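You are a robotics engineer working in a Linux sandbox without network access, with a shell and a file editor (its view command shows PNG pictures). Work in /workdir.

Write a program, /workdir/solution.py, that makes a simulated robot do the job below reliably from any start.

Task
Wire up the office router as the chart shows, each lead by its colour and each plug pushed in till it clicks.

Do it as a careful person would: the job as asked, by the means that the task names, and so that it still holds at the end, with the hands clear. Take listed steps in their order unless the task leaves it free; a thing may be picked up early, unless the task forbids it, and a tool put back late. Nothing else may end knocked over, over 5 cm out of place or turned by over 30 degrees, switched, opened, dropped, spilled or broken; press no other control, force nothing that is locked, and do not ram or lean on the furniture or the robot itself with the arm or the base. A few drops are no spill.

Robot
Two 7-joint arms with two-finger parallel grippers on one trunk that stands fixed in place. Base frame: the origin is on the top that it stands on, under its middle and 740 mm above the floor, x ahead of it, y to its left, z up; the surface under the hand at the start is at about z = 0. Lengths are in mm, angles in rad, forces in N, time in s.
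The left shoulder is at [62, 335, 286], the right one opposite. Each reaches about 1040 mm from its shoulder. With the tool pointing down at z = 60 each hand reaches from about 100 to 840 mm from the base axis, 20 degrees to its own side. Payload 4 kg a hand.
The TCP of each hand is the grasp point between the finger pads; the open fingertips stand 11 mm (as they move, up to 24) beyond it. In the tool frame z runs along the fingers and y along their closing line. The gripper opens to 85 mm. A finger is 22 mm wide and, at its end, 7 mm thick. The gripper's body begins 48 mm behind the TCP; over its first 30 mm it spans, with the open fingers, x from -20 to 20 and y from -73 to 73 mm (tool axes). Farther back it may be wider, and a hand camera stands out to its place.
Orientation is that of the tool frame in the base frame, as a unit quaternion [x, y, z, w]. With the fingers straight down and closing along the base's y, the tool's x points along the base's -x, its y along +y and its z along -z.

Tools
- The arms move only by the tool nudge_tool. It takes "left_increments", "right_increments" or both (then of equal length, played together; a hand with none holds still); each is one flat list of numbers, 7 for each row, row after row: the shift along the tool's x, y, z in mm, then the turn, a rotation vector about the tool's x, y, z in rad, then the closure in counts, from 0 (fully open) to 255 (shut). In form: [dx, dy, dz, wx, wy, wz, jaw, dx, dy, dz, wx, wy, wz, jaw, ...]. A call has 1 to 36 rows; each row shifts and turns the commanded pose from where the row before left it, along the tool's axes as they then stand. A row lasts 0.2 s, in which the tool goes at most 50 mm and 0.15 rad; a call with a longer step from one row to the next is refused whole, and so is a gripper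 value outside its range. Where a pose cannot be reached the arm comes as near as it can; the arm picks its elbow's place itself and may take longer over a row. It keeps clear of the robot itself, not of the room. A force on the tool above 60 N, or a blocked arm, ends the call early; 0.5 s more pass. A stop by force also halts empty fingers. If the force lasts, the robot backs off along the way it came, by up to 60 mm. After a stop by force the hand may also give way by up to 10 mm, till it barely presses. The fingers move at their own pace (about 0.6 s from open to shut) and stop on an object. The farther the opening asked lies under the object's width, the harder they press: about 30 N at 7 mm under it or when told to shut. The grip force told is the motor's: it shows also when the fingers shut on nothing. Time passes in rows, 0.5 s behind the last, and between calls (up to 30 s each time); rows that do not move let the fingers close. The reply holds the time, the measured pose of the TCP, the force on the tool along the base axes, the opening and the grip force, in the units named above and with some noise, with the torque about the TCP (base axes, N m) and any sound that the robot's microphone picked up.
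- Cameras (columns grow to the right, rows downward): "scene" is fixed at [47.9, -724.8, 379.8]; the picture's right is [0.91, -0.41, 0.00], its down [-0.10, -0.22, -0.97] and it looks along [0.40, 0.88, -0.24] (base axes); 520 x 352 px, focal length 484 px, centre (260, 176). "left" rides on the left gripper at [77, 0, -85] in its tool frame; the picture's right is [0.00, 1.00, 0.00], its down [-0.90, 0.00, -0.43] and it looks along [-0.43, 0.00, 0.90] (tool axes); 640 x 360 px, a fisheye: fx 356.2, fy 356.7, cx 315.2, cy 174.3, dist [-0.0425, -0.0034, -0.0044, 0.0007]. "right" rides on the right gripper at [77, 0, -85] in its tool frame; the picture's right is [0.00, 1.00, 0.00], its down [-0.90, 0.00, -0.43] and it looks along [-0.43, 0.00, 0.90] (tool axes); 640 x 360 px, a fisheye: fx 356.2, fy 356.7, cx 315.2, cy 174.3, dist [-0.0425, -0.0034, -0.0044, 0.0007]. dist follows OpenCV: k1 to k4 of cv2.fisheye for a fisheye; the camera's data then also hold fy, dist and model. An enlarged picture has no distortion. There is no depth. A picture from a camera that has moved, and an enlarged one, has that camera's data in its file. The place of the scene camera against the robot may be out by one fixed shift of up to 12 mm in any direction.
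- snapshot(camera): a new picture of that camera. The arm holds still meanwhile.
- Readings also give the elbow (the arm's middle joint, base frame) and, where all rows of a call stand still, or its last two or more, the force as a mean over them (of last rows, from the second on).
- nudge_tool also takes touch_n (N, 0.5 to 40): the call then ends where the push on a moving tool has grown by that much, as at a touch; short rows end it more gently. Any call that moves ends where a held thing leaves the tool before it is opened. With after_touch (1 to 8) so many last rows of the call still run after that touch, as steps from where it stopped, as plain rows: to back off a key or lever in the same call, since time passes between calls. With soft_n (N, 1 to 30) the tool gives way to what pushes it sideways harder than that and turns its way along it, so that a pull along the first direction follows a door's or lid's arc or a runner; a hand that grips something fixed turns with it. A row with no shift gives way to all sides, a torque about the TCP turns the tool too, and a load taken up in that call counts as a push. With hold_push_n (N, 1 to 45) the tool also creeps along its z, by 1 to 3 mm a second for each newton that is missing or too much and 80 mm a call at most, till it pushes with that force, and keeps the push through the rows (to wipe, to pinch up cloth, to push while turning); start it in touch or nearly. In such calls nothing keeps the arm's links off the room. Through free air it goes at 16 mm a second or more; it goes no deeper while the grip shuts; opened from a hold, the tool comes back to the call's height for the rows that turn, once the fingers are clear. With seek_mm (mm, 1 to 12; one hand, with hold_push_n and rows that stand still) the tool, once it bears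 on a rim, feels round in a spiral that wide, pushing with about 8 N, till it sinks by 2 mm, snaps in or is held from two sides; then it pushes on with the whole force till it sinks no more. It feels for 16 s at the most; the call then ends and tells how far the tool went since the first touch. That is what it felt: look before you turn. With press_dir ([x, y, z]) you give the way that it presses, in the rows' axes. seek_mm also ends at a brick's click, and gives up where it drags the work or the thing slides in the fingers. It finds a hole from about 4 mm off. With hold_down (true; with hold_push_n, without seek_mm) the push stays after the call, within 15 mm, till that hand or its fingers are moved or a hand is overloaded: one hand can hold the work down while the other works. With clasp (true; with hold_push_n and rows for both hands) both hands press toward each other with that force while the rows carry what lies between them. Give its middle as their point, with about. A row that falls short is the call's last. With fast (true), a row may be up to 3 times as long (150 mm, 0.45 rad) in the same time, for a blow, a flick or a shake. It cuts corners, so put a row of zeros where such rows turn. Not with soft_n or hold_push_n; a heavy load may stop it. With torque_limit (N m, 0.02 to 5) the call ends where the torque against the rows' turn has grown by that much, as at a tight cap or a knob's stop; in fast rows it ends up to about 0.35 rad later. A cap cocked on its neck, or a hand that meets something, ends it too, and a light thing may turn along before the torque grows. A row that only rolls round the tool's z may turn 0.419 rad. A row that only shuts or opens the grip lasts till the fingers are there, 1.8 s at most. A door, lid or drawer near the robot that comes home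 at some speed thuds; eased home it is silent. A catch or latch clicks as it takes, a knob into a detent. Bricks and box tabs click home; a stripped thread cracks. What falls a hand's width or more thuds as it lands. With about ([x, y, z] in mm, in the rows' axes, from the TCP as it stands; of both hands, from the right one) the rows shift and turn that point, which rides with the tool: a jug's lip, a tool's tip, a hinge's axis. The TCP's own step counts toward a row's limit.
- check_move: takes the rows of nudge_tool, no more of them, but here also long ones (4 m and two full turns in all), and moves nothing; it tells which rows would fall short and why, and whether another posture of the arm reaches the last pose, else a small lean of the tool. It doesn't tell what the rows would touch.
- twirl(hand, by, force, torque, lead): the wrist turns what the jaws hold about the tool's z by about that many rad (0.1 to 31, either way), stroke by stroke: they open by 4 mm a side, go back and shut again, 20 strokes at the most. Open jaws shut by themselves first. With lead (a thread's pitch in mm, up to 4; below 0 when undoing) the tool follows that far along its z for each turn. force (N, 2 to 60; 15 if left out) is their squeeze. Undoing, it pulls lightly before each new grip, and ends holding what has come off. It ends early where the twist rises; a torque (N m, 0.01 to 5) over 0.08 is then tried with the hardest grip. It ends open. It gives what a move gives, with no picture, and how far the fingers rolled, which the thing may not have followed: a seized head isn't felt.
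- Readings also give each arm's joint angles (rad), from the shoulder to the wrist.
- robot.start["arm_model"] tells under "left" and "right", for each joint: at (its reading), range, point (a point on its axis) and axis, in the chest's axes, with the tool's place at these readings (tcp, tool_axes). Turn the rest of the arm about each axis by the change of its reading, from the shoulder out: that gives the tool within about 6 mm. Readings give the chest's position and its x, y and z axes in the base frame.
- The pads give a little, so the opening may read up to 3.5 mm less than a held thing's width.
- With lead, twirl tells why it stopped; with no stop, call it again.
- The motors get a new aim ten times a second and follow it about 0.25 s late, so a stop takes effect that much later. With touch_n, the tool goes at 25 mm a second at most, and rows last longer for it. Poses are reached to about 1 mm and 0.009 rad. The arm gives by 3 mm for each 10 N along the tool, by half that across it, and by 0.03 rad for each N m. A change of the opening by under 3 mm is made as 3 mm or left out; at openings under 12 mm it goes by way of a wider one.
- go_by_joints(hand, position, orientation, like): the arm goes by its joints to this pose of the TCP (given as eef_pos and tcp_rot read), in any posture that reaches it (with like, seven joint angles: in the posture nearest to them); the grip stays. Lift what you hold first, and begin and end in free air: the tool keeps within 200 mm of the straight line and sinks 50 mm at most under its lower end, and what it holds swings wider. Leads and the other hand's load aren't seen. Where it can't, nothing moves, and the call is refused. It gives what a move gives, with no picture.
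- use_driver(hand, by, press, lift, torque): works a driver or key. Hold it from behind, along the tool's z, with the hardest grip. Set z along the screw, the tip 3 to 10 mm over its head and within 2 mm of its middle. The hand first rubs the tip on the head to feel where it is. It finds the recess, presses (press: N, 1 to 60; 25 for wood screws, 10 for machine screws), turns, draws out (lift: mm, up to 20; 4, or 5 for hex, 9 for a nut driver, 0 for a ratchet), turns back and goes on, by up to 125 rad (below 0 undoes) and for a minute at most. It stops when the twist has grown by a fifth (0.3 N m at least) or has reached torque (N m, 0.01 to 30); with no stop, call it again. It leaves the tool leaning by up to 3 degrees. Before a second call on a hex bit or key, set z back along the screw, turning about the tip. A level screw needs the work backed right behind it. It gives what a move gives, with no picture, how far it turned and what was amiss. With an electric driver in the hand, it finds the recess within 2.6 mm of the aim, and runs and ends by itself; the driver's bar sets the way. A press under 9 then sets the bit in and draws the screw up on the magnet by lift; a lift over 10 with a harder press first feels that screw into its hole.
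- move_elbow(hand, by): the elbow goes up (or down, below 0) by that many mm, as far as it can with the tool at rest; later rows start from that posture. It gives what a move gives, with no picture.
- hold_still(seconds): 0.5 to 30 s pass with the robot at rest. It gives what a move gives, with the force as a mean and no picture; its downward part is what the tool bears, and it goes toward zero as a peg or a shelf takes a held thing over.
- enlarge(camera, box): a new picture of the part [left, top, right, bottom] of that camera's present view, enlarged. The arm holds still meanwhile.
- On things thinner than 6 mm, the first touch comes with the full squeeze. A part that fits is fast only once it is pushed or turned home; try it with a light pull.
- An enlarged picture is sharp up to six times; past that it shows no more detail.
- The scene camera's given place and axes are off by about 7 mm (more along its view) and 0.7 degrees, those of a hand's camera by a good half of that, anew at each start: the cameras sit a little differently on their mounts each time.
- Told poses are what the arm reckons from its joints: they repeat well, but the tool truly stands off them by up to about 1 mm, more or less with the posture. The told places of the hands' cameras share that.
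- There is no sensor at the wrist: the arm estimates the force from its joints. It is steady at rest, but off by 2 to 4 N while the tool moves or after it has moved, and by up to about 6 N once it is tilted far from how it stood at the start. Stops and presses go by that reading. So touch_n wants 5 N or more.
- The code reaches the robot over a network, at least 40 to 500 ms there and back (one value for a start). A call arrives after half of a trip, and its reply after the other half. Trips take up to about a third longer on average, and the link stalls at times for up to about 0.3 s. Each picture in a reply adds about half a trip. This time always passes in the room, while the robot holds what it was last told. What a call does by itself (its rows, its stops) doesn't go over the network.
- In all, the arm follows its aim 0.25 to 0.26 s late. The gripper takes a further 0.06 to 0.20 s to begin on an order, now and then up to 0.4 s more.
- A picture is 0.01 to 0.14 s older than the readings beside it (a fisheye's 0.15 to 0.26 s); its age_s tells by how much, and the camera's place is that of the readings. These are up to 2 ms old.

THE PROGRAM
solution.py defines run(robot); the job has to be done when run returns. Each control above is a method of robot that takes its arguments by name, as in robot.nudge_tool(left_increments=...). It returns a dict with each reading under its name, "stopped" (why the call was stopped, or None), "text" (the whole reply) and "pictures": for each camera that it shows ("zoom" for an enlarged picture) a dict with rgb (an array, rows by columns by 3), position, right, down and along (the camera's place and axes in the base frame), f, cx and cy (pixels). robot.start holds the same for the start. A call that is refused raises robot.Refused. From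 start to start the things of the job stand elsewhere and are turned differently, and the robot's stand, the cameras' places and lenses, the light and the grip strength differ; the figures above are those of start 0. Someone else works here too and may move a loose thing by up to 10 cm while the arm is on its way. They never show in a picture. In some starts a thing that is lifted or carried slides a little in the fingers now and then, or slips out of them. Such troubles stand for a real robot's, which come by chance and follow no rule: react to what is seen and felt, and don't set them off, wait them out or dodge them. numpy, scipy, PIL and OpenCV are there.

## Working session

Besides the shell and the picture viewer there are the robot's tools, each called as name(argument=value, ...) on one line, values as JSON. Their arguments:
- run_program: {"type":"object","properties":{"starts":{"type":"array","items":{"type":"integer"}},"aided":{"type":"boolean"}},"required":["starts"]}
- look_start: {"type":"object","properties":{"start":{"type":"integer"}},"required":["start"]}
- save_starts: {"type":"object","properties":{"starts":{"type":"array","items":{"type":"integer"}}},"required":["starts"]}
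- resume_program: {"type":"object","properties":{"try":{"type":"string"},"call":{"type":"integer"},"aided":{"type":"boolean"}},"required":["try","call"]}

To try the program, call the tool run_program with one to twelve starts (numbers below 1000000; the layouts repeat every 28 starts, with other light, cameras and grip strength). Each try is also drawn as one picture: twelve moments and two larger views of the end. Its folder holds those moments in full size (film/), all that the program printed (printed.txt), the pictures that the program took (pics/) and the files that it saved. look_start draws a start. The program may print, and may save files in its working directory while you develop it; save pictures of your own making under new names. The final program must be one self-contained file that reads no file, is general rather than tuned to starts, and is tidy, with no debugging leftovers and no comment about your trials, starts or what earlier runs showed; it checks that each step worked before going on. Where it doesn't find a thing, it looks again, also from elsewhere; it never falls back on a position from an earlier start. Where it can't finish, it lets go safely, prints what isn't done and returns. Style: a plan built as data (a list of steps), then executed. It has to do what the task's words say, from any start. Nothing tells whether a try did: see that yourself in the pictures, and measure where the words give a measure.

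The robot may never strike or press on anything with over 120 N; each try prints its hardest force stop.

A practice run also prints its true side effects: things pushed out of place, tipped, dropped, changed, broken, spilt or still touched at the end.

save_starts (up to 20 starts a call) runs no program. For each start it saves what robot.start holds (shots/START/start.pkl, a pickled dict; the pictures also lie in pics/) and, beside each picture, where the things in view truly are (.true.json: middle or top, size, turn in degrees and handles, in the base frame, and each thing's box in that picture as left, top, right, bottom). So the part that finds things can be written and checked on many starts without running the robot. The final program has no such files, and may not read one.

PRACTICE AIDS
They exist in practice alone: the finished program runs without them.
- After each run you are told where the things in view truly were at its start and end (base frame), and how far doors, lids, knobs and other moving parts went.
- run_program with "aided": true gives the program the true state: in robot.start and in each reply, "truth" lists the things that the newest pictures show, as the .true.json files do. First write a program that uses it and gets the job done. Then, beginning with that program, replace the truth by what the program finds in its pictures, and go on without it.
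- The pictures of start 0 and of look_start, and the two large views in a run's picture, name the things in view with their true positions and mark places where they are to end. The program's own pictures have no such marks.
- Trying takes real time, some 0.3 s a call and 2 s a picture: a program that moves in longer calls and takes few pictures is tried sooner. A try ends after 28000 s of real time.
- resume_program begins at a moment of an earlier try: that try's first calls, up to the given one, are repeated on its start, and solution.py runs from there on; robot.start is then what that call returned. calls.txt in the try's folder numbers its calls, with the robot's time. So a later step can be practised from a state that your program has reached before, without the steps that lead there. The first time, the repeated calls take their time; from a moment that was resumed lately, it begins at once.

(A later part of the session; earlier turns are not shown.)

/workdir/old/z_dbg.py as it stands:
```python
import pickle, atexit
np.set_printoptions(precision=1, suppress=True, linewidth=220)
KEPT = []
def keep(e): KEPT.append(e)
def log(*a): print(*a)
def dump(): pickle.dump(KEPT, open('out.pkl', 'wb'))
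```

```bash
cd /workdir && cat src/c_map.py src/d_plan.py
```

```text
# A plug's body: its width, where it ends ahead of the plug's middle, how high above the middle its
# edges run, and the length of the nose that goes into the socket.
Plug = namedtuple("Plug", "width front edge nose")
POWER_PLUG, NETWORK_PLUG = Plug(13.0, 12.6, 4.0, 10.0), Plug(14.0, 11.7, 5.5, 13.0)
PLUGS = dict(black=POWER_PLUG, yellow=NETWORK_PLUG, blue=NETWORK_PLUG, red=NETWORK_PLUG)
PLUG_MIDDLE = 6.5


def frame(pose):
    """Rows: ahead, left and up of a pose (x, y, yaw)."""
    return np.array([heading(pose[2]), heading(pose[2] + np.pi / 2), UP])


def spot(pose, z=0.0):
    return np.array([pose[0], pose[1], z])


class ColourMap:
    """Pictures from one place laid on a level rectangle, as how much each point looks like each lead."""

    def __init__(self, views, pose, z, size, scale):
        self.eye, self.middle, self.axes, self.scale = views[0], spot(pose, z), frame(pose)[:2], scale
        self.half = np.array(size) / 2
        cols, rows = np.meshgrid(*(np.arange(n * scale) / scale - n / 2 for n in size))
        self.points = self.middle + np.dstack([cols, rows]) @ self.axes
        rgb, self.seen = np.zeros(self.points.shape, np.float32), np.zeros(cols.shape, bool)
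        white = np.median(np.vstack([view.rgb[::4, ::4].reshape(-1, 3) for view in views]), 0) + 1
        for view in views:
            fresh = view.sees(self.points) & ~self.seen
            rgb[fresh] = sample(view.rgb, view.project(self.points))[fresh] / white
            self.seen |= fresh
        rgb[~self.seen] = 1
        r, g, b = np.moveaxis(blur(rgb, 0.25 * scale + 0.15), 2, 0)
        self.light = np.maximum.reduce([r, g, b]) + 0.05
        table = cv2.medianBlur(np.clip(self.light * 120, 1, 255).astype(np.uint8), 41 * scale | 1) / np.float32(120)
        hues = dict(yellow=2 * g - b - np.maximum(r, g), red=r - g - np.abs(g - b), blue=b - np.maximum(r, g))
        self.maps = {name: self.level(hue / self.light - 0.04, 0.2) for name, hue in hues.items()}
        tinted = cv2.dilate(np.maximum.reduce(list(self.maps.values())), self.square(2))
        self.maps["black"] = self.level((1 - self.light / table - 0.15) * (1 - tinted), 0.3)

    def square(self, side):
        return np.ones((side * self.scale | 1,) * 2, np.uint8)

    def level(self, raw, weakest):
        """A map scaled to its strongest value nearby, so that an edge lies at one half."""
        share = raw / np.maximum(cv2.dilate(raw, self.square(5)), weakest)
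        return blur(np.clip(2 * share - 0.5, 0, 1), 0.4 * self.scale)

    def at(self, image, points):
        """The values of one of the maps where these points of the room show."""
        level = self.eye.at_height(points, self.middle[2])
        return sample(image, ((level - self.middle) @ self.axes.T + self.half) * self.scale)


@cache
def plug_probes(colour):
    """Points (ahead, left, up) on and round a plug's outline, its outer side there, how far above or below
    them the silhouette runs, and weights that give 1 for a clean silhouette."""
    plug = PLUGS[colour]
    outline = [([a, s * plug.width / 2], [0, s], plug.edge, 3) for a in np.arange(-11, 11, 3.0) for s in (1, -1)]
    outline += [([plug.front, b], [1, 0], plug.edge, 5) for b in (-4.5, -3.5, 3.5, 4.5)]
    outline += [([a, s * radius], [0, s], 0, 3)
                for a, radius in ((-19, 3.9), (-22, 3.5), (-25, 2.8), (-30, 2.2)) for s in (1, -1)]
    probes = [([*np.add(point, np.multiply(out, step)), 0], [*out, 0], rise, -np.sign(step) * weight)
              for point, out, rise, weight in outline for step in (-1.8, -0.9, 0.9, 2)]
    points, outward, rises, weights = map(np.array, zip(*probes))
    return points, outward, rises, 2 * weights / np.abs(weights).sum()


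def plug_scores(field, colour, pose, shifts=np.zeros((1, 3)), z=PLUG_MIDDLE):
    """How well the map shows a plug at a pose, for each shift along the pose's own axes."""
    probes, outward, rises, weights = plug_probes(colour)
    axes = frame(pose)
    facing = np.sign(outward @ axes @ (field.eye.position - spot(pose)))
    points = spot(pose, z) + (probes + shifts[:, None]) @ axes - np.outer(facing * rises, UP)
    return field.at(field.maps[colour], points) @ weights


def find_plugs(field, colour, allowed, count=6):
    """The likeliest plugs of a colour that lie on the table where allowed, as (score, pose), best first."""
    bulk = blur(cv2.morphologyEx(field.maps[colour], cv2.MORPH_CLOSE, field.square(11)), 4.0 * field.scale) * allowed
    shifts = np.mgrid[-6:16:2, -2:2.1:1, 0:1].reshape(3, -1).T
    found = []
    while len(found) < count and bulk.max() > 0.3:
        peak = field.points[np.unravel_index(bulk.argmax(), bulk.shape)]
        bulk[np.linalg.norm(field.points - peak, axis=2) < 15] = 0
        poses = [np.r_[peak[:2], yaw] for yaw in rad(np.arange(-180, 180, 10))]
        scores = np.array([plug_scores(field, colour, pose, shifts) for pose in poses])
        turn, shift = np.unravel_index(scores.argmax(), scores.shape)
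        pose = poses[turn] + shifts[shift] @ frame(poses[turn])
        best = minimize(lambda p: -plug_scores(field, colour, p)[0], pose, method="Nelder-Mead",
                        options=dict(initial_simplex=pose + np.diag([1, 1, 0.08, 0])[:, :3], xatol=0.01, fatol=1e-3))
        found.append((-best.fun, best.x))
    found.sort(key=lambda item: -item[0])
    return [item for i, item in enumerate(found)
            if all(np.hypot(*(item[1] - other[1])[:2]) > 13 for other in found[:i])]


def cord_points(field, colour, allowed):
    """The points of the map that show a lead, without specks and slivers of shadow."""
    mask = ((field.maps[colour] > 0.5) & allowed).astype(np.uint8)
    _, labels, stats, _ = cv2.connectedComponentsWithStats(cv2.morphologyEx(mask, cv2.MORPH_OPEN, np.ones((2, 2))))
    large = (stats[:, cv2.CC_STAT_AREA] > 90 * field.scale ** 2)[labels] & (labels > 0)
    step = 2 * field.scale
    return field.points[::step, ::step][large[::step, ::step]]


def plug_in_fingers(view, colour, pose, z):
    """For a plug thought to be held at a pose: how far ahead of that its body ends, and the share of
    its top that shows bare, in its own colour."""
    plug = PLUGS[colour]
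    field = ColourMap([view], pose, z + plug.edge, (60, 12), 3)
    ahead = np.arange(field.light.shape[1]) / field.scale - field.half[0]
    top = np.abs(ahead + 2) < 8
    if colour == "black":
        bare = 1 - np.maximum.reduce([field.maps[name] for name in PLUGS if name != colour])
        profile = np.log(field.light[12:25].mean(0))
        dark, bright = np.median(profile[top]), profile[ahead > 2].max()
        beyond = profile > max((dark + bright) / 2, dark + 0.2)
    else:
        bare = field.maps[colour]
        beyond = bare[9:28].mean(0) < 0.5
    edges = ahead[beyond & (ahead > 0)]
    return (edges[0] if len(edges) else ahead[-1]) - plug.front, bare[3:-3, top].mean()
CORD_LENGTH = 400.0
BOOT_END = 25.0
Lead = namedtuple("Lead", "colour ends seated homes cord")
Move = namedtuple("Move", "colour end start goal seat crowding")


def likely_cord(a, b):
    """Points along the cord between plugs at two poses: the smooth curve of the right length."""
    t = np.linspace(0, 1, 50)[:, None]
    handle = np.linspace(20, 300, 15)[:, None, None]
    (p, u), (q, v) = [(pose[:2] - BOOT_END * heading(pose[2])[:2], heading(pose[2])[:2]) for pose in (a, b)]
    curves = p + (q - p) * t * t * (3 - 2 * t) - 3 * handle * t * (1 - t) * ((1 - t) * u + t * v)
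    return curves[np.abs(np.linalg.norm(np.diff(curves, axis=1), axis=2).sum(1) - CORD_LENGTH).argmin()]


def cord_heights(cord, sockets):
    """How high a cord hangs: it sinks from each seated plug to the table."""
    far = np.min([np.linalg.norm(cord - pose[:2], axis=1) for pose in sockets] + [np.full(len(cord), 999)], 0)
    return np.interp(far, [60, 170], [SOCKET_Z, 3])


def obstacles(cord, ends, seated):
    """A lead as points x, y, with the room that the fingers need round each: higher up they are wider."""
    heights = cord_heights(cord, [pose for pose, held in zip(ends, seated) if held])
    plugs = [[*(spot(pose) + a * heading(pose[2]))[:2], 40 if held else 27]
             for pose, held in zip(ends, seated) for a in (-15, 0, 15)]
    return np.vstack([np.c_[cord, np.interp(heights, [4, 12, SOCKET_Z], [6, 22, 34])], plugs])


def crowding(pose, points, own, doubt):
    """How badly obstacles would be in the way of gripping a plug at a pose; 1 is touching."""
    ahead, left = frame(pose)[:2, :2] @ (points[:, :2] - pose[:2]).T
    clear = np.hypot(ahead - np.clip(ahead, -10, 8), left) - points[:, 2]
    if own:
        clear[(np.abs(left) < 16) & (ahead > -90) & (ahead < 32)] = 999
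    return np.exp(-max(clear.min(), -0.5 * doubt) / doubt)


def stations(lead, end):
    """Where a plug can be: where it is, on the table in a row before the devices, and last in its socket."""
    now, home = lead.ends[end], lead.homes[end]
    if lead.seated[end]:
        return [home]
    low, high = sorted([now[1], home[1]])
    shifts = [s for s in np.arange(-400, 400, 20) if low - 70 < home[1] + s < high + 70]
    return [now] + [home + [-50, s, 0] @ frame(home) for s in shifts] + [home]


def plan_moves(leads, width=300):
    """The cheapest list of moves that seats every plug without burying or crossing any on the way."""
    places = [stations(lead, end) for lead in leads for end in (0, 1)]
    last = np.array([len(row) - 1 for row in places])
    crowd, strain = {}, []
    for m, lead in enumerate(leads):
        lefts, rights = places[2 * m], places[2 * m + 1]
        apart = np.array(lefts)[:, None, :2] - np.array(rights)[None, :, :2]
        strain.append(np.clip((70 - apart[..., 1]) / 30, 0, 3) ** 2
                      + np.clip((np.linalg.norm(apart, axis=2) - 245) / 45, 0, None) ** 2)
        for i, row in enumerate(places):
            crowd[i, m] = np.zeros((len(row), len(lefts), len(rights)))
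        for j, k in np.ndindex(len(lefts), len(rights)):
            ends, moved = (lefts[j], rights[k]), j or k
            points = obstacles(likely_cord(*ends) if moved else lead.cord, ends, [j, k] == last[2 * m:2 * m + 2])
            for i, row in enumerate(places):
                for n, pose in enumerate(row[:-1]):
                    crowd[i, m][n, j, k] = crowding(pose, points, i // 2 == m, 10.0 if moved else 4.0)

    def crowded(states):
        return np.transpose([sum(crowd[i, m][states[:, i], states[:, 2 * m], states[:, 2 * m + 1]]
                                 for m in range(len(leads))) for i in range(len(places))])

    actions = np.array([(i, n) for i in range(len(places)) for n in range(1, last[i] + 1)]).reshape(-1, 2)
    states, costs, paths = np.zeros((1, len(places)), int), np.zeros(1), [[]]
    best_cost, best = np.inf, []
    while len(states):
        before = crowded(states)
        at = states[:, actions[:, 0]]
        parent, action = np.nonzero((at == 0) | ((actions[:, 1] == last[actions[:, 0]]) & (at != actions[:, 1])))
        (plug, goal), rows = actions[action].T, np.arange(len(parent))
        after = states[parent]
        after[rows, plug] = goal
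        ahead = crowded(after)
        spans = np.array([table[after[:, 2 * m], after[:, 2 * m + 1]] for m, table in enumerate(strain)])
        cost = costs[parent] + 1 + 5 * before[parent, plug] + 3 * ahead[rows, plug] + spans[plug // 2, rows]
        least = cost + (after != last).sum(1)
        rank = np.argsort(least + 1.5 * ahead.sum(1))
        rank = rank[least[rank] < best_cost]
        rank = rank[np.sort(np.unique(after[rank], axis=0, return_index=True)[1])][:width]
        paths = [paths[parent[r]] + [(plug[r], states[parent[r], plug[r]], goal[r], before[parent[r], plug[r]])] for r in rank]
        states, costs = after[rank], cost[rank]
        for state, total, path in zip(states, costs, paths):
            if (state == last).all():
                best_cost, best = total, path
    return [Move(leads[i // 2].colour, i % 2, places[i][a], places[i][b], b == last[i], c) for i, a, b, c in best]
```

```bash
cd /workdir && cat src/e_hand.py src/z_dbg.py
```

```text
SHOULDER = np.array([62.0, 335.0, 286.0])
WRIST_BEHIND = 310.0
TIPS_BEYOND = 24.0
TRAVEL_Z = 150.0


class Setback(Exception):
    """A step did not work; what to do next is planned from a new look."""


class Hand:
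    """One arm: keeps the pose it was last told to take, and its camera's true mount."""

    def __init__(self, robot, side):
        self.robot, self.side, self.sign = robot, side, 1 if side == "left" else -1
        self.jaw, self.mount_error, self.fronts = 0, np.zeros(6), {}
        self._read(robot.start)
        self.aim, self.aim_axes = self.place, self.axes

    def _read(self, reply):
        self.place = np.array(reply[self.side + "_eef_pos"], float)
        self.axes = Rotation.from_quat(reply[self.side + "_tcp_rot"]).as_matrix()
        self.force = np.array(reply.get(self.side + "_mean force", reply[self.side + "_wrist_force"]), float)
        self.gap = reply[self.side + "_finger_gap"]
        self.clicked = any(word in str(reply.get("heard")) for word in ("snap", "click"))

    def _rows(self, stations, step, turn):
        """Straight runs through the stations (place, axes), as rows of increments."""
        rows, place, axes = [], self.aim, self.aim_axes
        for goal, goal_axes in stations:
            spin = Rotation.from_matrix(axes.T @ goal_axes).as_rotvec()
            n = max(1, int(np.ceil(max(np.linalg.norm(goal - place) / step, np.linalg.norm(spin) / turn))))
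            for i in range(n):
                now = axes @ Rotation.from_rotvec(spin * i / n).as_matrix()
                rows.append([*(now.T @ (goal - place) / n), *(spin / n), self.jaw])
            place, axes = goal, goal_axes
        return rows

    def _increments(self, rows):
        return {self.side + "_increments": [float(value) for row in rows for value in row]}

    def reaches(self, stations):
        return "fall short" not in self.robot.check_move(**self._increments(self._rows(stations, 100, 0.5)))["text"]

    def move(self, place=None, axes=None, opening=None, step=40.0, turn=0.12, rest=0, **options):
        """Go straight to a pose; False if the arm was stopped or fell short."""
        place = self.aim if place is None else np.array(place, float)
        axes = self.aim_axes if axes is None else axes
        if opening is not None:
            self.jaw = int(round(255 * (1 - opening / 85.0)))
        rows = self._rows([(place, axes)], step, turn) + [[0] * 6 + [self.jaw]] * rest
        for first in range(0, len(rows), 36):
            reply = self.robot.nudge_tool(**self._increments(rows[first:first + 36]), **options)
            self._read(reply)
            if reply["stopped"] or "out of reach" in reply["text"]:
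                self.aim = self.place
                if not np.allclose(axes, self.aim_axes) or not reply["stopped"]:
                    self.aim_axes = self.axes
                return False
        self.aim, self.aim_axes = place, axes
        return True

    def go(self, *pose, **options):
        if not self.move(*pose, **options):
            raise Setback(f"the {self.side} hand did not get where it was sent")

    def rise(self):
        if self.aim[2] < TRAVEL_Z - 1:
            self.move(spot(self.aim, TRAVEL_Z))

    def settle(self, across, tolerance=0.35):
        """Trim the arm's own error along the given directions."""
        goal = self.aim
        for _ in range(4):
            error = across.T @ across @ (goal - self.place)
            if np.linalg.norm(error) < tolerance:
                break
            self.aim = goal - 0.8 * error
            self.move(goal)

    def _view(self, data):
        place, axes = mount(self.mount_error)
        return View(data, self.place + self.axes @ place, axes @ self.axes.T)

    def look(self, box=None):
        """A picture with the camera's true place; the tool's axes come finer from it than from the readings."""
        if box is None:
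            data = self.robot.snapshot(camera=self.side)["pictures"][self.side]
        else:
            data = self.robot.enlarge(camera=self.side, box=[int(value) for value in box])["pictures"]["zoom"]
        self.axes = np.array([data["right"], data["down"], data["along"]]).T @ MOUNT_AXES
        return self._view(data)

    def look_at(self, point, size):
        """An enlarged picture of the square of that many pixels round a point."""
        view = self._view(self.robot.start["pictures"][self.side])
        u, v = np.clip(view.project(np.asarray(point, float)), size / 2, np.array(view.rgb.shape[1::-1]) - size / 2)
        return self.look([u - size / 2, v - size / 2, u + size / 2, v + size / 2])

    def strain(self, place, axes):
        """How far a pose lies outside the arm's easy range: by the wrist's distance, and by its last joint."""
        wrist = place - WRIST_BEHIND * axes[:, 2] - SHOULDER * [1, self.sign, 1]
        span = np.linalg.norm(wrist)
        twist = self.sign * (np.arctan2(wrist[1], wrist[0]) - np.arctan2(-axes[0, 1], axes[1, 1]))
        return max(262 - span, span - 690, 0) / 10 + max(twist + 0.15, 0) / 0.15


def gripper_outline(opening):
    """Points on the outside of the fingers and of the gripper's body, in the tool frame."""
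    back = np.arange(0, 130, 6.0)
    thick = np.interp(back, [30, 38, 55, 60, 96, 102], [11, 16, 17, 23, 23, 41])
    wide = np.interp(back, [12, 18, 45, 55, 100], [*(opening / 2 + np.array([9, 16, 28, 34])), 68])
    return np.vstack([np.c_[x * thick, y * wide, TIPS_BEYOND - back] for x in (1, -1) for y in np.linspace(-1, 1, 7)])


def intrusion(place, axes, opening, fronts):
    """How deep the gripper would come into the devices, with a little room to spare."""
    points, deepest = place + gripper_outline(opening) @ axes.T, 0
    for name, front in fronts.items():
        ahead, left, up = frame(front) @ (points - spot(front)).T
        inside = np.minimum.reduce([ahead, DEVICES[name]["width"] / 2 - np.abs(left), DEVICES[name]["height"] - up])
        deepest = max(deepest, inside.max() + 1.5)
    return deepest

# ---- development recorder ----
import pickle, traceback
np.set_printoptions(precision=1, suppress=True, linewidth=220)
LOG, KEPT, STACK = [], [], ['']
def log(*a): LOG.append('  ' * (len(STACK) - 1) + ' '.join(str(x) for x in a))
def brief(x):
    if isinstance(x, Hand): return x.side
    if isinstance(x, Move): return 'Move(%s%d %s->%s %s %.2f)' % (x.colour, x.end, x.start * [1, 1, 57.3], x.goal[:2], 'SEAT' if x.seat else 'stage', x.crowding)
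    if isinstance(x, Grasp): return 'Grasp(%s t%d r%d)' % (x.hand.side, round(np.degrees(x.tilt)), round(np.degrees(x.turn)))
    if isinstance(x, Lead): return '%s %s' % (x.colour[:3], ' '.join('in' if s else str(e * [1, 1, 57.3]) for e, s in zip(x.ends, x.seated)))
    if isinstance(x, (list, tuple)): return '[' + ', '.join(brief(y) for y in x) + ']'
    if isinstance(x, float): return '%.2f' % x
    return str(x)
def traced(owner, name, args=True):
    f = owner[name] if isinstance(owner, dict) else getattr(owner, name)
    def g(*a, **k):
        log('>' + name, brief(a[1:]) if args else ''); STACK.append(name)
        try: r = f(*a, **k)
        except Setback as e: log('!!', e); raise
        finally: STACK.pop()
        if r is not None: log('=' + name, brief(r))
        return r
    if isinstance(owner, dict): owner[name] = g
    else: setattr(owner, name, g)
for n in [n for n in vars(Job) if n in 'calibrate find_fronts measure_fronts survey choose_grasp carry_out inspect insert push let_go press park pick drag unplug right_up'.split()]: traced(Job, n)
traced(globals(), 'plan_moves', False)
_look = Hand.look
def look(self, box=None):
    v = _look(self, box)
    d = dict(v.data); d['rgb'] = cv2.imencode('.png', d['rgb'])[1]
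    KEPT.append(dict(tag=STACK[-1], side=self.side, data=d, place=self.place, axes=self.axes, err=self.mount_error, gap=self.gap, truth=self.robot.truth))
    T = [t for t in self.robot.truth or [] if 'plug' in t['name'] and (STACK[-1] == 'survey' or np.linalg.norm((t['centre'] - self.place)[:2]) < 30)]
    log('pic', len(KEPT) - 1, 'T:' if T else '', ' '.join('%s(%d,%d,%d,%d,%d)' % (t['name'][:3], *t['centre'], t['yaw'] + 90, t['tilt']) for t in T))
    return v
Hand.look = look
class Recorder:
    def __init__(self, robot): self.r, self.start, self.Refused, self.truth, self.n = robot, robot.start, robot.Refused, None, 0
    def __getattr__(self, name):
        def call(**k):
            r = getattr(self.r, name)(**k); self.n += 1
            if r['pictures']: self.truth = r.get('truth')
            s = k.get('hand') or ('left' if 'left_increments' in k else 'right')
            if name == 'check_move':
                if 'fall short' in r['text']: log('#%d check' % self.n, r['text'][:200])
            elif s + '_eef_pos' in r:
                log('#%d %.0fs' % (self.n, r['time']), s[0], np.array(r[s + '_eef_pos']), 'F', np.array(r[s + '_wrist_force']), 'g', r[s + '_finger_gap'], r.get('heard') or '', (r['stopped'] or '')[:110],
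                    [l[:200] for l in r['text'].split('\n') if 'out of reach' in l] or '', 'J', np.array(r[s + '_joint angles']))
            return r
        return call
_run = run
def run(robot):
    try: _run(Recorder(robot))
    except Exception: print(traceback.format_exc())
    finally:
        pickle.dump(KEPT, open('out.pkl', 'wb')); open('log.txt', 'w').write('\n'.join(LOG))
```

```bash
cd /workdir && cat src/f_job.py
```

```text
CHART = {
    "black": (("OUTLET", "12 V"), ("ROUTER", "12 V")),
    "yellow": (("OUTLET", "LINE"), ("ROUTER", "WAN")),
    "blue": (("ROUTER", "LAN 1"), ("WI-FI", "LAN")),
    "red": (("ROUTER", "LAN 2"), ("PHONE", "LAN")),
}
GRIP_BEHIND = 3.5
OPENING = 22.0
CARRY_Z = 60.0
STANDOFF = 45.0
LOOKOUTS = [(357, 0, 410), (340, 170, 330), (340, -170, 330), (290, 0, 430)]
PECKS = [(0, 0), (0, 1.8), (0, -1.8), (1.8, 0), (-1.8, 0), (0, 3.6), (0, -3.6)]
Grasp = namedtuple("Grasp", "hand tilt turn opening")


def holding(pose, z, tilt):
    """The pose of the TCP that holds a plug whose middle is at a pose and height."""
    axes = attitude(pose[2], tilt)
    tips = spot(pose, z - 4.2 + 9 * abs(np.sin(tilt))) - GRIP_BEHIND * heading(pose[2])
    return tips - TIPS_BEYOND * axes[:, 2], axes


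def shifted(pose, ahead=0.0, left=0.0, turn=0.0):
    return pose + [ahead, left, turn] @ frame(pose)


class Job:
    """What is known of the desk, and the steps that change it."""

    def __init__(self, robot):
        self.hands = [Hand(robot, "left"), Hand(robot, "right")]
        self.active, self.parked = self.hands[0], set()
        self.fronts, self.seated, self.setbacks = {}, {}, Counter()

    def park(self, hand):
        if hand not in self.parked:
            hand.rise()
            hand.go([400, hand.sign * 520, 440], attitude(hand.sign * rad(50)))
            self.parked.add(hand)

    def use(self, hand):
        for other in self.hands:
            if other is not hand:
                self.park(other)
        self.parked.discard(hand)
        self.active = hand
        hand.rise()

    def calibrate(self, hand):
        """Find how the hand's camera sits on its mount, with the open fingers before the bare table."""
        self.use(hand)
        fits = []
        for x, y in (270, 80), (290, 180), (250, -20):
            hand.go([x, hand.sign * y, 200], attitude(0, rad(-25)), opening=85, rest=1)
            fits.append(fit_mount(hand.look([140, 0, 500, 360]).data, hand.gap))
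            if fits[-1][1] > 0.72:
                break
        hand.mount_error = max(fits, key=lambda fit: fit[1])[0]

    def find_fronts(self, hand):
        """Go along the row of devices till each has been recognised by its print."""
        self.use(hand)
        found = {}
        for x, y in (380, 180), (380, -150), (380, 20), (330, 100), (330, -100), (420, 240), (420, -240):
            hand.move([x, hand.sign * y, TRAVEL_Z], attitude(0, rad(15)), rest=2)
            for name, (score, pose) in find_devices(hand.look(), DEVICES).items():
                if score > found.get(name, (0.62,))[0]:
                    found[name] = score, pose
            if len(found) == len(DEVICES):
                self.fronts = {name: pose for name, (_, pose) in found.items()}
                return
        raise Setback("not found: " + ", ".join(name for name in DEVICES if name not in found))

    def measure_fronts(self, hand):
        """Each hand measures the fronts for itself, from straight ahead, so that its own errors cancel."""
        self.use(hand)
        for name, front in sorted(self.fronts.items(), key=lambda item: hand.sign * item[1][1]):
            poses = [(spot(shifted(front, -60, left), 120), attitude(front[2], rad(13))) for left in range(-100, 101, 25)]
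            place, axes = min(poses, key=lambda pose: hand.strain(*pose) + abs(pose[0][1] - front[1]) / 100)
            hand.move(place, axes, rest=2)
            view = hand.look_at(spot(front, SOCKET_Z), min(360, 140 + 1.1 * DEVICES[name]["width"]))
            score, pose = fit_device(view, name, front)
            hand.fronts[name] = pose if score > 0.62 else front

    def home(self, colour, end, hand=None):
        """The pose of a plug that sits in its socket; a lead's end 0 takes the socket on the left."""
        fronts = hand.fronts if hand else self.fronts
        sockets = sorted(CHART[colour], key=lambda socket: -self.fronts[socket[0]][1])
        name, label = sockets[end]
        return shifted(fronts[name], -PLUGS[colour].front, DEVICES[name]["sockets"][label])

    def survey(self):
        """The leads as they lie. While a plug is missing, look again from elsewhere."""
        hand = self.active
        self.use(hand)
        face = min(front[0] for front in self.fronts.values())
        sides = [front[1] for front in self.fronts.values()]
        middle, width = (min(sides) + max(sides)) / 2, int(np.ptp(sides)) + 340
        seen = {colour: ([], None) for colour in CHART}
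        for n, place in enumerate(LOOKOUTS):
            hand.move(place, attitude(0, rad(-18)), opening=85, rest=2)
            views = [hand.look(box) for box in ([40, 0, 340, 300], [300, 0, 600, 300])]
            field = ColourMap(views, (face - 150, middle, 0), 10, (330, width), 1)
            table = field.points[..., 0] < face - 6
            for colour, (plugs, cord) in seen.items():
                for score, pose in find_plugs(field, colour, table):
                    lies = shifted(pose, 14)[0] < face - 2
                    if lies and score > (0.55 if n < 2 else 0.46) and all(np.hypot(*(pose - p)[:2]) > 15 for p in plugs):
                        plugs.append(pose)
                seen[colour] = plugs, self.cord(field, colour, table) if cord is None else cord
            if all(len(plugs) >= len(self.loose(colour)) for colour, (plugs, _) in seen.items()):
                break
        return [self.lead(colour, plugs[:2], cord) for colour, (plugs, cord) in seen.items()]

    def loose(self, colour):
        return [end for end in (0, 1) if (colour, end) not in self.seated]

    def cord(self, field, colour, table):
        """A lead's points on the table's plan; where it hangs from a socket, the picture shows it displaced."""
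        points = cord_points(field, colour, table)
        sockets = [self.home(colour, end) for end in (0, 1) if (colour, end) in self.seated]
        return field.eye.at_height(points, cord_heights(points[:, :2], sockets)[:, None])[:, :2]

    def lead(self, colour, plugs, cord):
        """Give each plug on the table its socket. More of them than expected means that one came out."""
        for end in (0, 1):
            if len(plugs) > len(self.loose(colour)) and (colour, end) in self.seated:
                self.attempt(self.press, colour, end)
        homes = [self.home(colour, end) for end in (0, 1)]
        ends, loose = list(homes), self.loose(colour)
        plugs = sorted(plugs[:len(loose)], key=lambda pose: -pose[1])
        if len(plugs) < len(loose):
            loose = [min(loose, key=lambda end: abs(homes[end][1] - pose[1])) for pose in plugs]
        for end, pose in zip(loose, plugs):
            ends[end] = pose
        return Lead(colour, ends, [end not in loose for end in (0, 1)], homes, cord)

    def path(self, move, grasp):
        """The hand's poses: over the plug, at it, lifted, before the goal and at the goal."""
        start = shifted(move.start, turn=grasp.turn)
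        face = min(front[0] for front in self.fronts.values())
        drawn_back = np.r_[min(start[0], face - 55), start[1:]]
        before = shifted(move.goal, -STANDOFF) if move.seat else move.goal
        stations = [(start, 130), (start, PLUG_MIDDLE), (drawn_back, CARRY_Z), (before, CARRY_Z),
                    (move.goal, SOCKET_Z if move.seat else PLUG_MIDDLE)]
        return [holding(pose, z, grasp.tilt) for pose, z in stations]

    def awkwardness(self, move, grasp):
        path = self.path(move, grasp)
        return (max(grasp.hand.strain(*pose) for pose in path)
                + sum(intrusion(*path[i], grasp.opening, self.fronts) for i in (1, 4))
                + abs(grasp.tilt - 0.05) + 3 * abs(grasp.turn) + 0.1 * (grasp.hand is not self.active))

    def choose_grasp(self, move):
        """The easiest hand and lean for a move. Where none suits both ends, the plug is set down on the way."""
        grasps = [Grasp(hand, rad(tilt), -np.sign(move.start[2]) * rad(turn), OPENING + 0.45 * turn)
                  for hand in self.hands for tilt in (0, 13, 24, -12) for turn in (0, 20, 35)]
        halts = [move._replace(goal=shifted(move.goal * share + move.start * (1 - share), 0) * [0, 1, 0]
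                               + [move.goal[0] - 50 * move.seat, 0, move.goal[2]], seat=False) for share in (1, 0.5)]
        ranked = sorted(((self.awkwardness(way, grasp) + 3 * (way is not move), way, grasp)
                         for way in [move] + halts for grasp in grasps), key=lambda item: item[0])
        for _, way, grasp in ranked[:10]:
            self.use(grasp.hand)
            if grasp.hand.reaches(self.path(way, grasp)):
                return way, grasp
        raise Setback(f"a {move.colour} plug is out of reach")

    def carry_out(self, move):
        """Take a plug from the table to its socket, or to a better place on the table."""
        move, grasp = self.choose_grasp(move)
        hand = grasp.hand
        hand.go(*self.path(move, grasp)[0], opening=grasp.opening, rest=2)
        field = ColourMap([hand.look_at(spot(move.start, PLUG_MIDDLE), 170)], move.start, 10, (90, 90), 3)
        found = find_plugs(field, move.colour, np.linalg.norm(field.points - field.middle, axis=2) < 15, 2)
        if not found or found[0][0] < 0.45 or np.abs((found[0][1] - move.start) / [8, 8, 0.3]).max() > 1:
            raise Setback(f"the {move.colour} plug is not where it was seen")
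        move = move._replace(start=found[0][1], goal=self.home(move.colour, move.end, hand) if move.seat else move.goal)
        _, (place, axes), lifted, before, _ = self.path(move, grasp)
        hand.go(place + 45 * UP, axes)
        hand.move(place, step=5, touch_n=8)
        too_high = hand.place[2] - place[2]
        if too_high > 7:
            raise Setback(f"the fingers met something over the {move.colour} plug")
        hand.move(opening=0)
        ahead, bare = self.inspect(hand, move.colour, grasp.tilt, too_high)
        if abs(ahead) > 6 or bare < 0.7:
            raise Setback(f"the fingers hold more than the {move.colour} plug, or hold it askew")
        hand.go(place + [0.4 * (lifted[0][0] - place[0]), 0, 12], step=10)
        hand.go(lifted[0] + too_high * UP, step=15)
        hand.go(before[0] + too_high * UP, before[1], step=20, turn=0.08)
        if move.seat:
            self.insert(hand, move, grasp.tilt, too_high, ahead)
        else:
            self.let_go(hand)

    def inspect(self, hand, colour, tilt, too_high):
        """How far the held plug sits ahead of its intended place in the fingers, and how bare its top is."""
        if abs(hand.gap - PLUGS[colour].width) > 2.2:
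            raise Setback(f"the fingers do not hold the {colour} plug")
        yaw = np.arctan2(-hand.aim_axes[0, 1], hand.aim_axes[1, 1])
        middle = hand.place - holding([0, 0, yaw], 0, tilt)[0] - too_high * UP
        return plug_in_fingers(hand.look_at(middle, 180), colour, np.r_[middle[:2], yaw], middle[2])

    def insert(self, hand, move, tilt, too_high, ahead):
        """Feel for the socket with light pecks, then push till the plug clicks."""
        colour, (forward, left, _) = move.colour, frame(move.goal)
        place, axes = holding(shifted(move.goal, -ahead), SOCKET_Z + too_high, tilt)
        nose = PLUGS[colour].nose
        hand.go(place - STANDOFF * forward, axes, step=15, rest=1)
        if abs(self.inspect(hand, colour, tilt, too_high)[0] - ahead) > 2.2:
            raise Setback(f"the {colour} plug slid in the fingers")
        for aside, above in PECKS:
            home = place + aside * left + above * UP
            hand.go(home - (nose + 4) * forward, step=15)
            hand.go(home - (nose + 2.5) * forward)
            hand.settle(np.array([left, UP]))
            free = hand.force
            hand.move(home, step=3, touch_n=10)
            if hand.clicked or (home - hand.place) @ forward < (nose + 6.4) / 2:
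                if not self.push(hand, forward, free, home):
                    raise Setback(f"the {colour} plug did not click")
                self.seated[colour, move.end] = hand, hand.place + ahead * forward, axes
                return self.release(hand, forward)
            hand.move(hand.place - 4 * forward)
        raise Setback(f"the {colour} plug did not find its socket")

    def push(self, hand, forward, free, home, most=31):
        """Push on in small steps, giving way sideways, till the click; then take the load off."""
        while not hand.clicked and (free - hand.force) @ forward < most and (hand.aim - home) @ forward < 25:
            aside = hand.force - free - (hand.force - free) @ forward * forward
            if not hand.move(hand.aim + 3.5 * forward + np.clip(aside * [0.25, 0.25, 0.15], -1, 1)):
                break
        clicked = hand.clicked
        hand.move(hand.place)
        return clicked

    def release(self, hand, forward):
        hand.move(opening=OPENING)
        hand.move(hand.aim + 50 * UP - 8 * forward, step=20)

    def let_go(self, hand):
        """Lay whatever the fingers hold on the table, clear of the devices, and open them."""
        if hand.jaw == 255 and hand.gap > 3:
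            tips = hand.aim + TIPS_BEYOND * hand.aim_axes[:, 2]
            if tips[2] > 12:
                limit = min(front[0] for front in self.fronts.values()) - 62
                if tips[0] > limit + 2:
                    hand.move(hand.aim - [tips[0] - limit, 0, 0], step=8)
                hand.move(hand.aim - (tips[2] - 6) * UP, step=5, touch_n=6)
        if hand.jaw == 255:
            hand.move(opening=OPENING)
        hand.move(hand.aim + 30 * UP, step=15)

    def press(self, colour, end):
        """Take a seated plug again and press on it; one that is not there counts as loose again."""
        hand, place, axes = record = self.seated.pop((colour, end))
        forward = heading(self.home(colour, end, hand)[2])
        place = place - 2 * forward
        self.use(hand)
        hand.go(spot(place, TRAVEL_Z), axes, opening=OPENING)
        hand.go(place + 25 * UP)
        hand.go(place, step=5, touch_n=7)
        hand.settle(np.eye(3))
        hand.move(opening=0)
        if abs(hand.gap - PLUGS[colour].width) > 2.2:
            raise Setback(f"a {colour} plug has come out")
        self.push(hand, forward, hand.force, place, most=22)
        self.seated[colour, end] = record
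        self.release(hand, forward)

    def attempt(self, step, *arguments):
        """Run a step; after a setback, leave the hand empty and clear."""
        try:
            step(*arguments)
            return True
        except Setback as setback:
            print(f"Setback: {setback}.")
            self.let_go(self.active)
            return False

    def wire(self):
        """Plan the moves from a look, make the first and look again, till no plug is left on the table."""
        for _ in range(36):
            moves = plan_moves(self.survey())
            if not moves:
                return
            self.attempt(self.carry_out, moves[0])
            if len(self.seated) == 2 * len(CHART):
                self.press_all()

    def press_all(self):
        for colour, end in sorted(self.seated, key=lambda plug: self.seated[plug][0] is not self.active):
            self.attempt(self.press, colour, end)


def run(robot):
    job = Job(robot)
    left, right = job.hands
    plan = [
        (job.calibrate, left),
        (job.find_fronts, left),
        (job.measure_fronts, left),
        (job.calibrate, right),
        (job.measure_fronts, right),
        (job.wire,),
    ]
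    for step, *arguments in plan:
        if not job.attempt(step, *arguments):
            break
    job.active.rise()
    for colour in CHART:
        if job.loose(colour):
            print(f"Not done: {len(job.loose(colour))} of the {colour} lead's plugs.")
```

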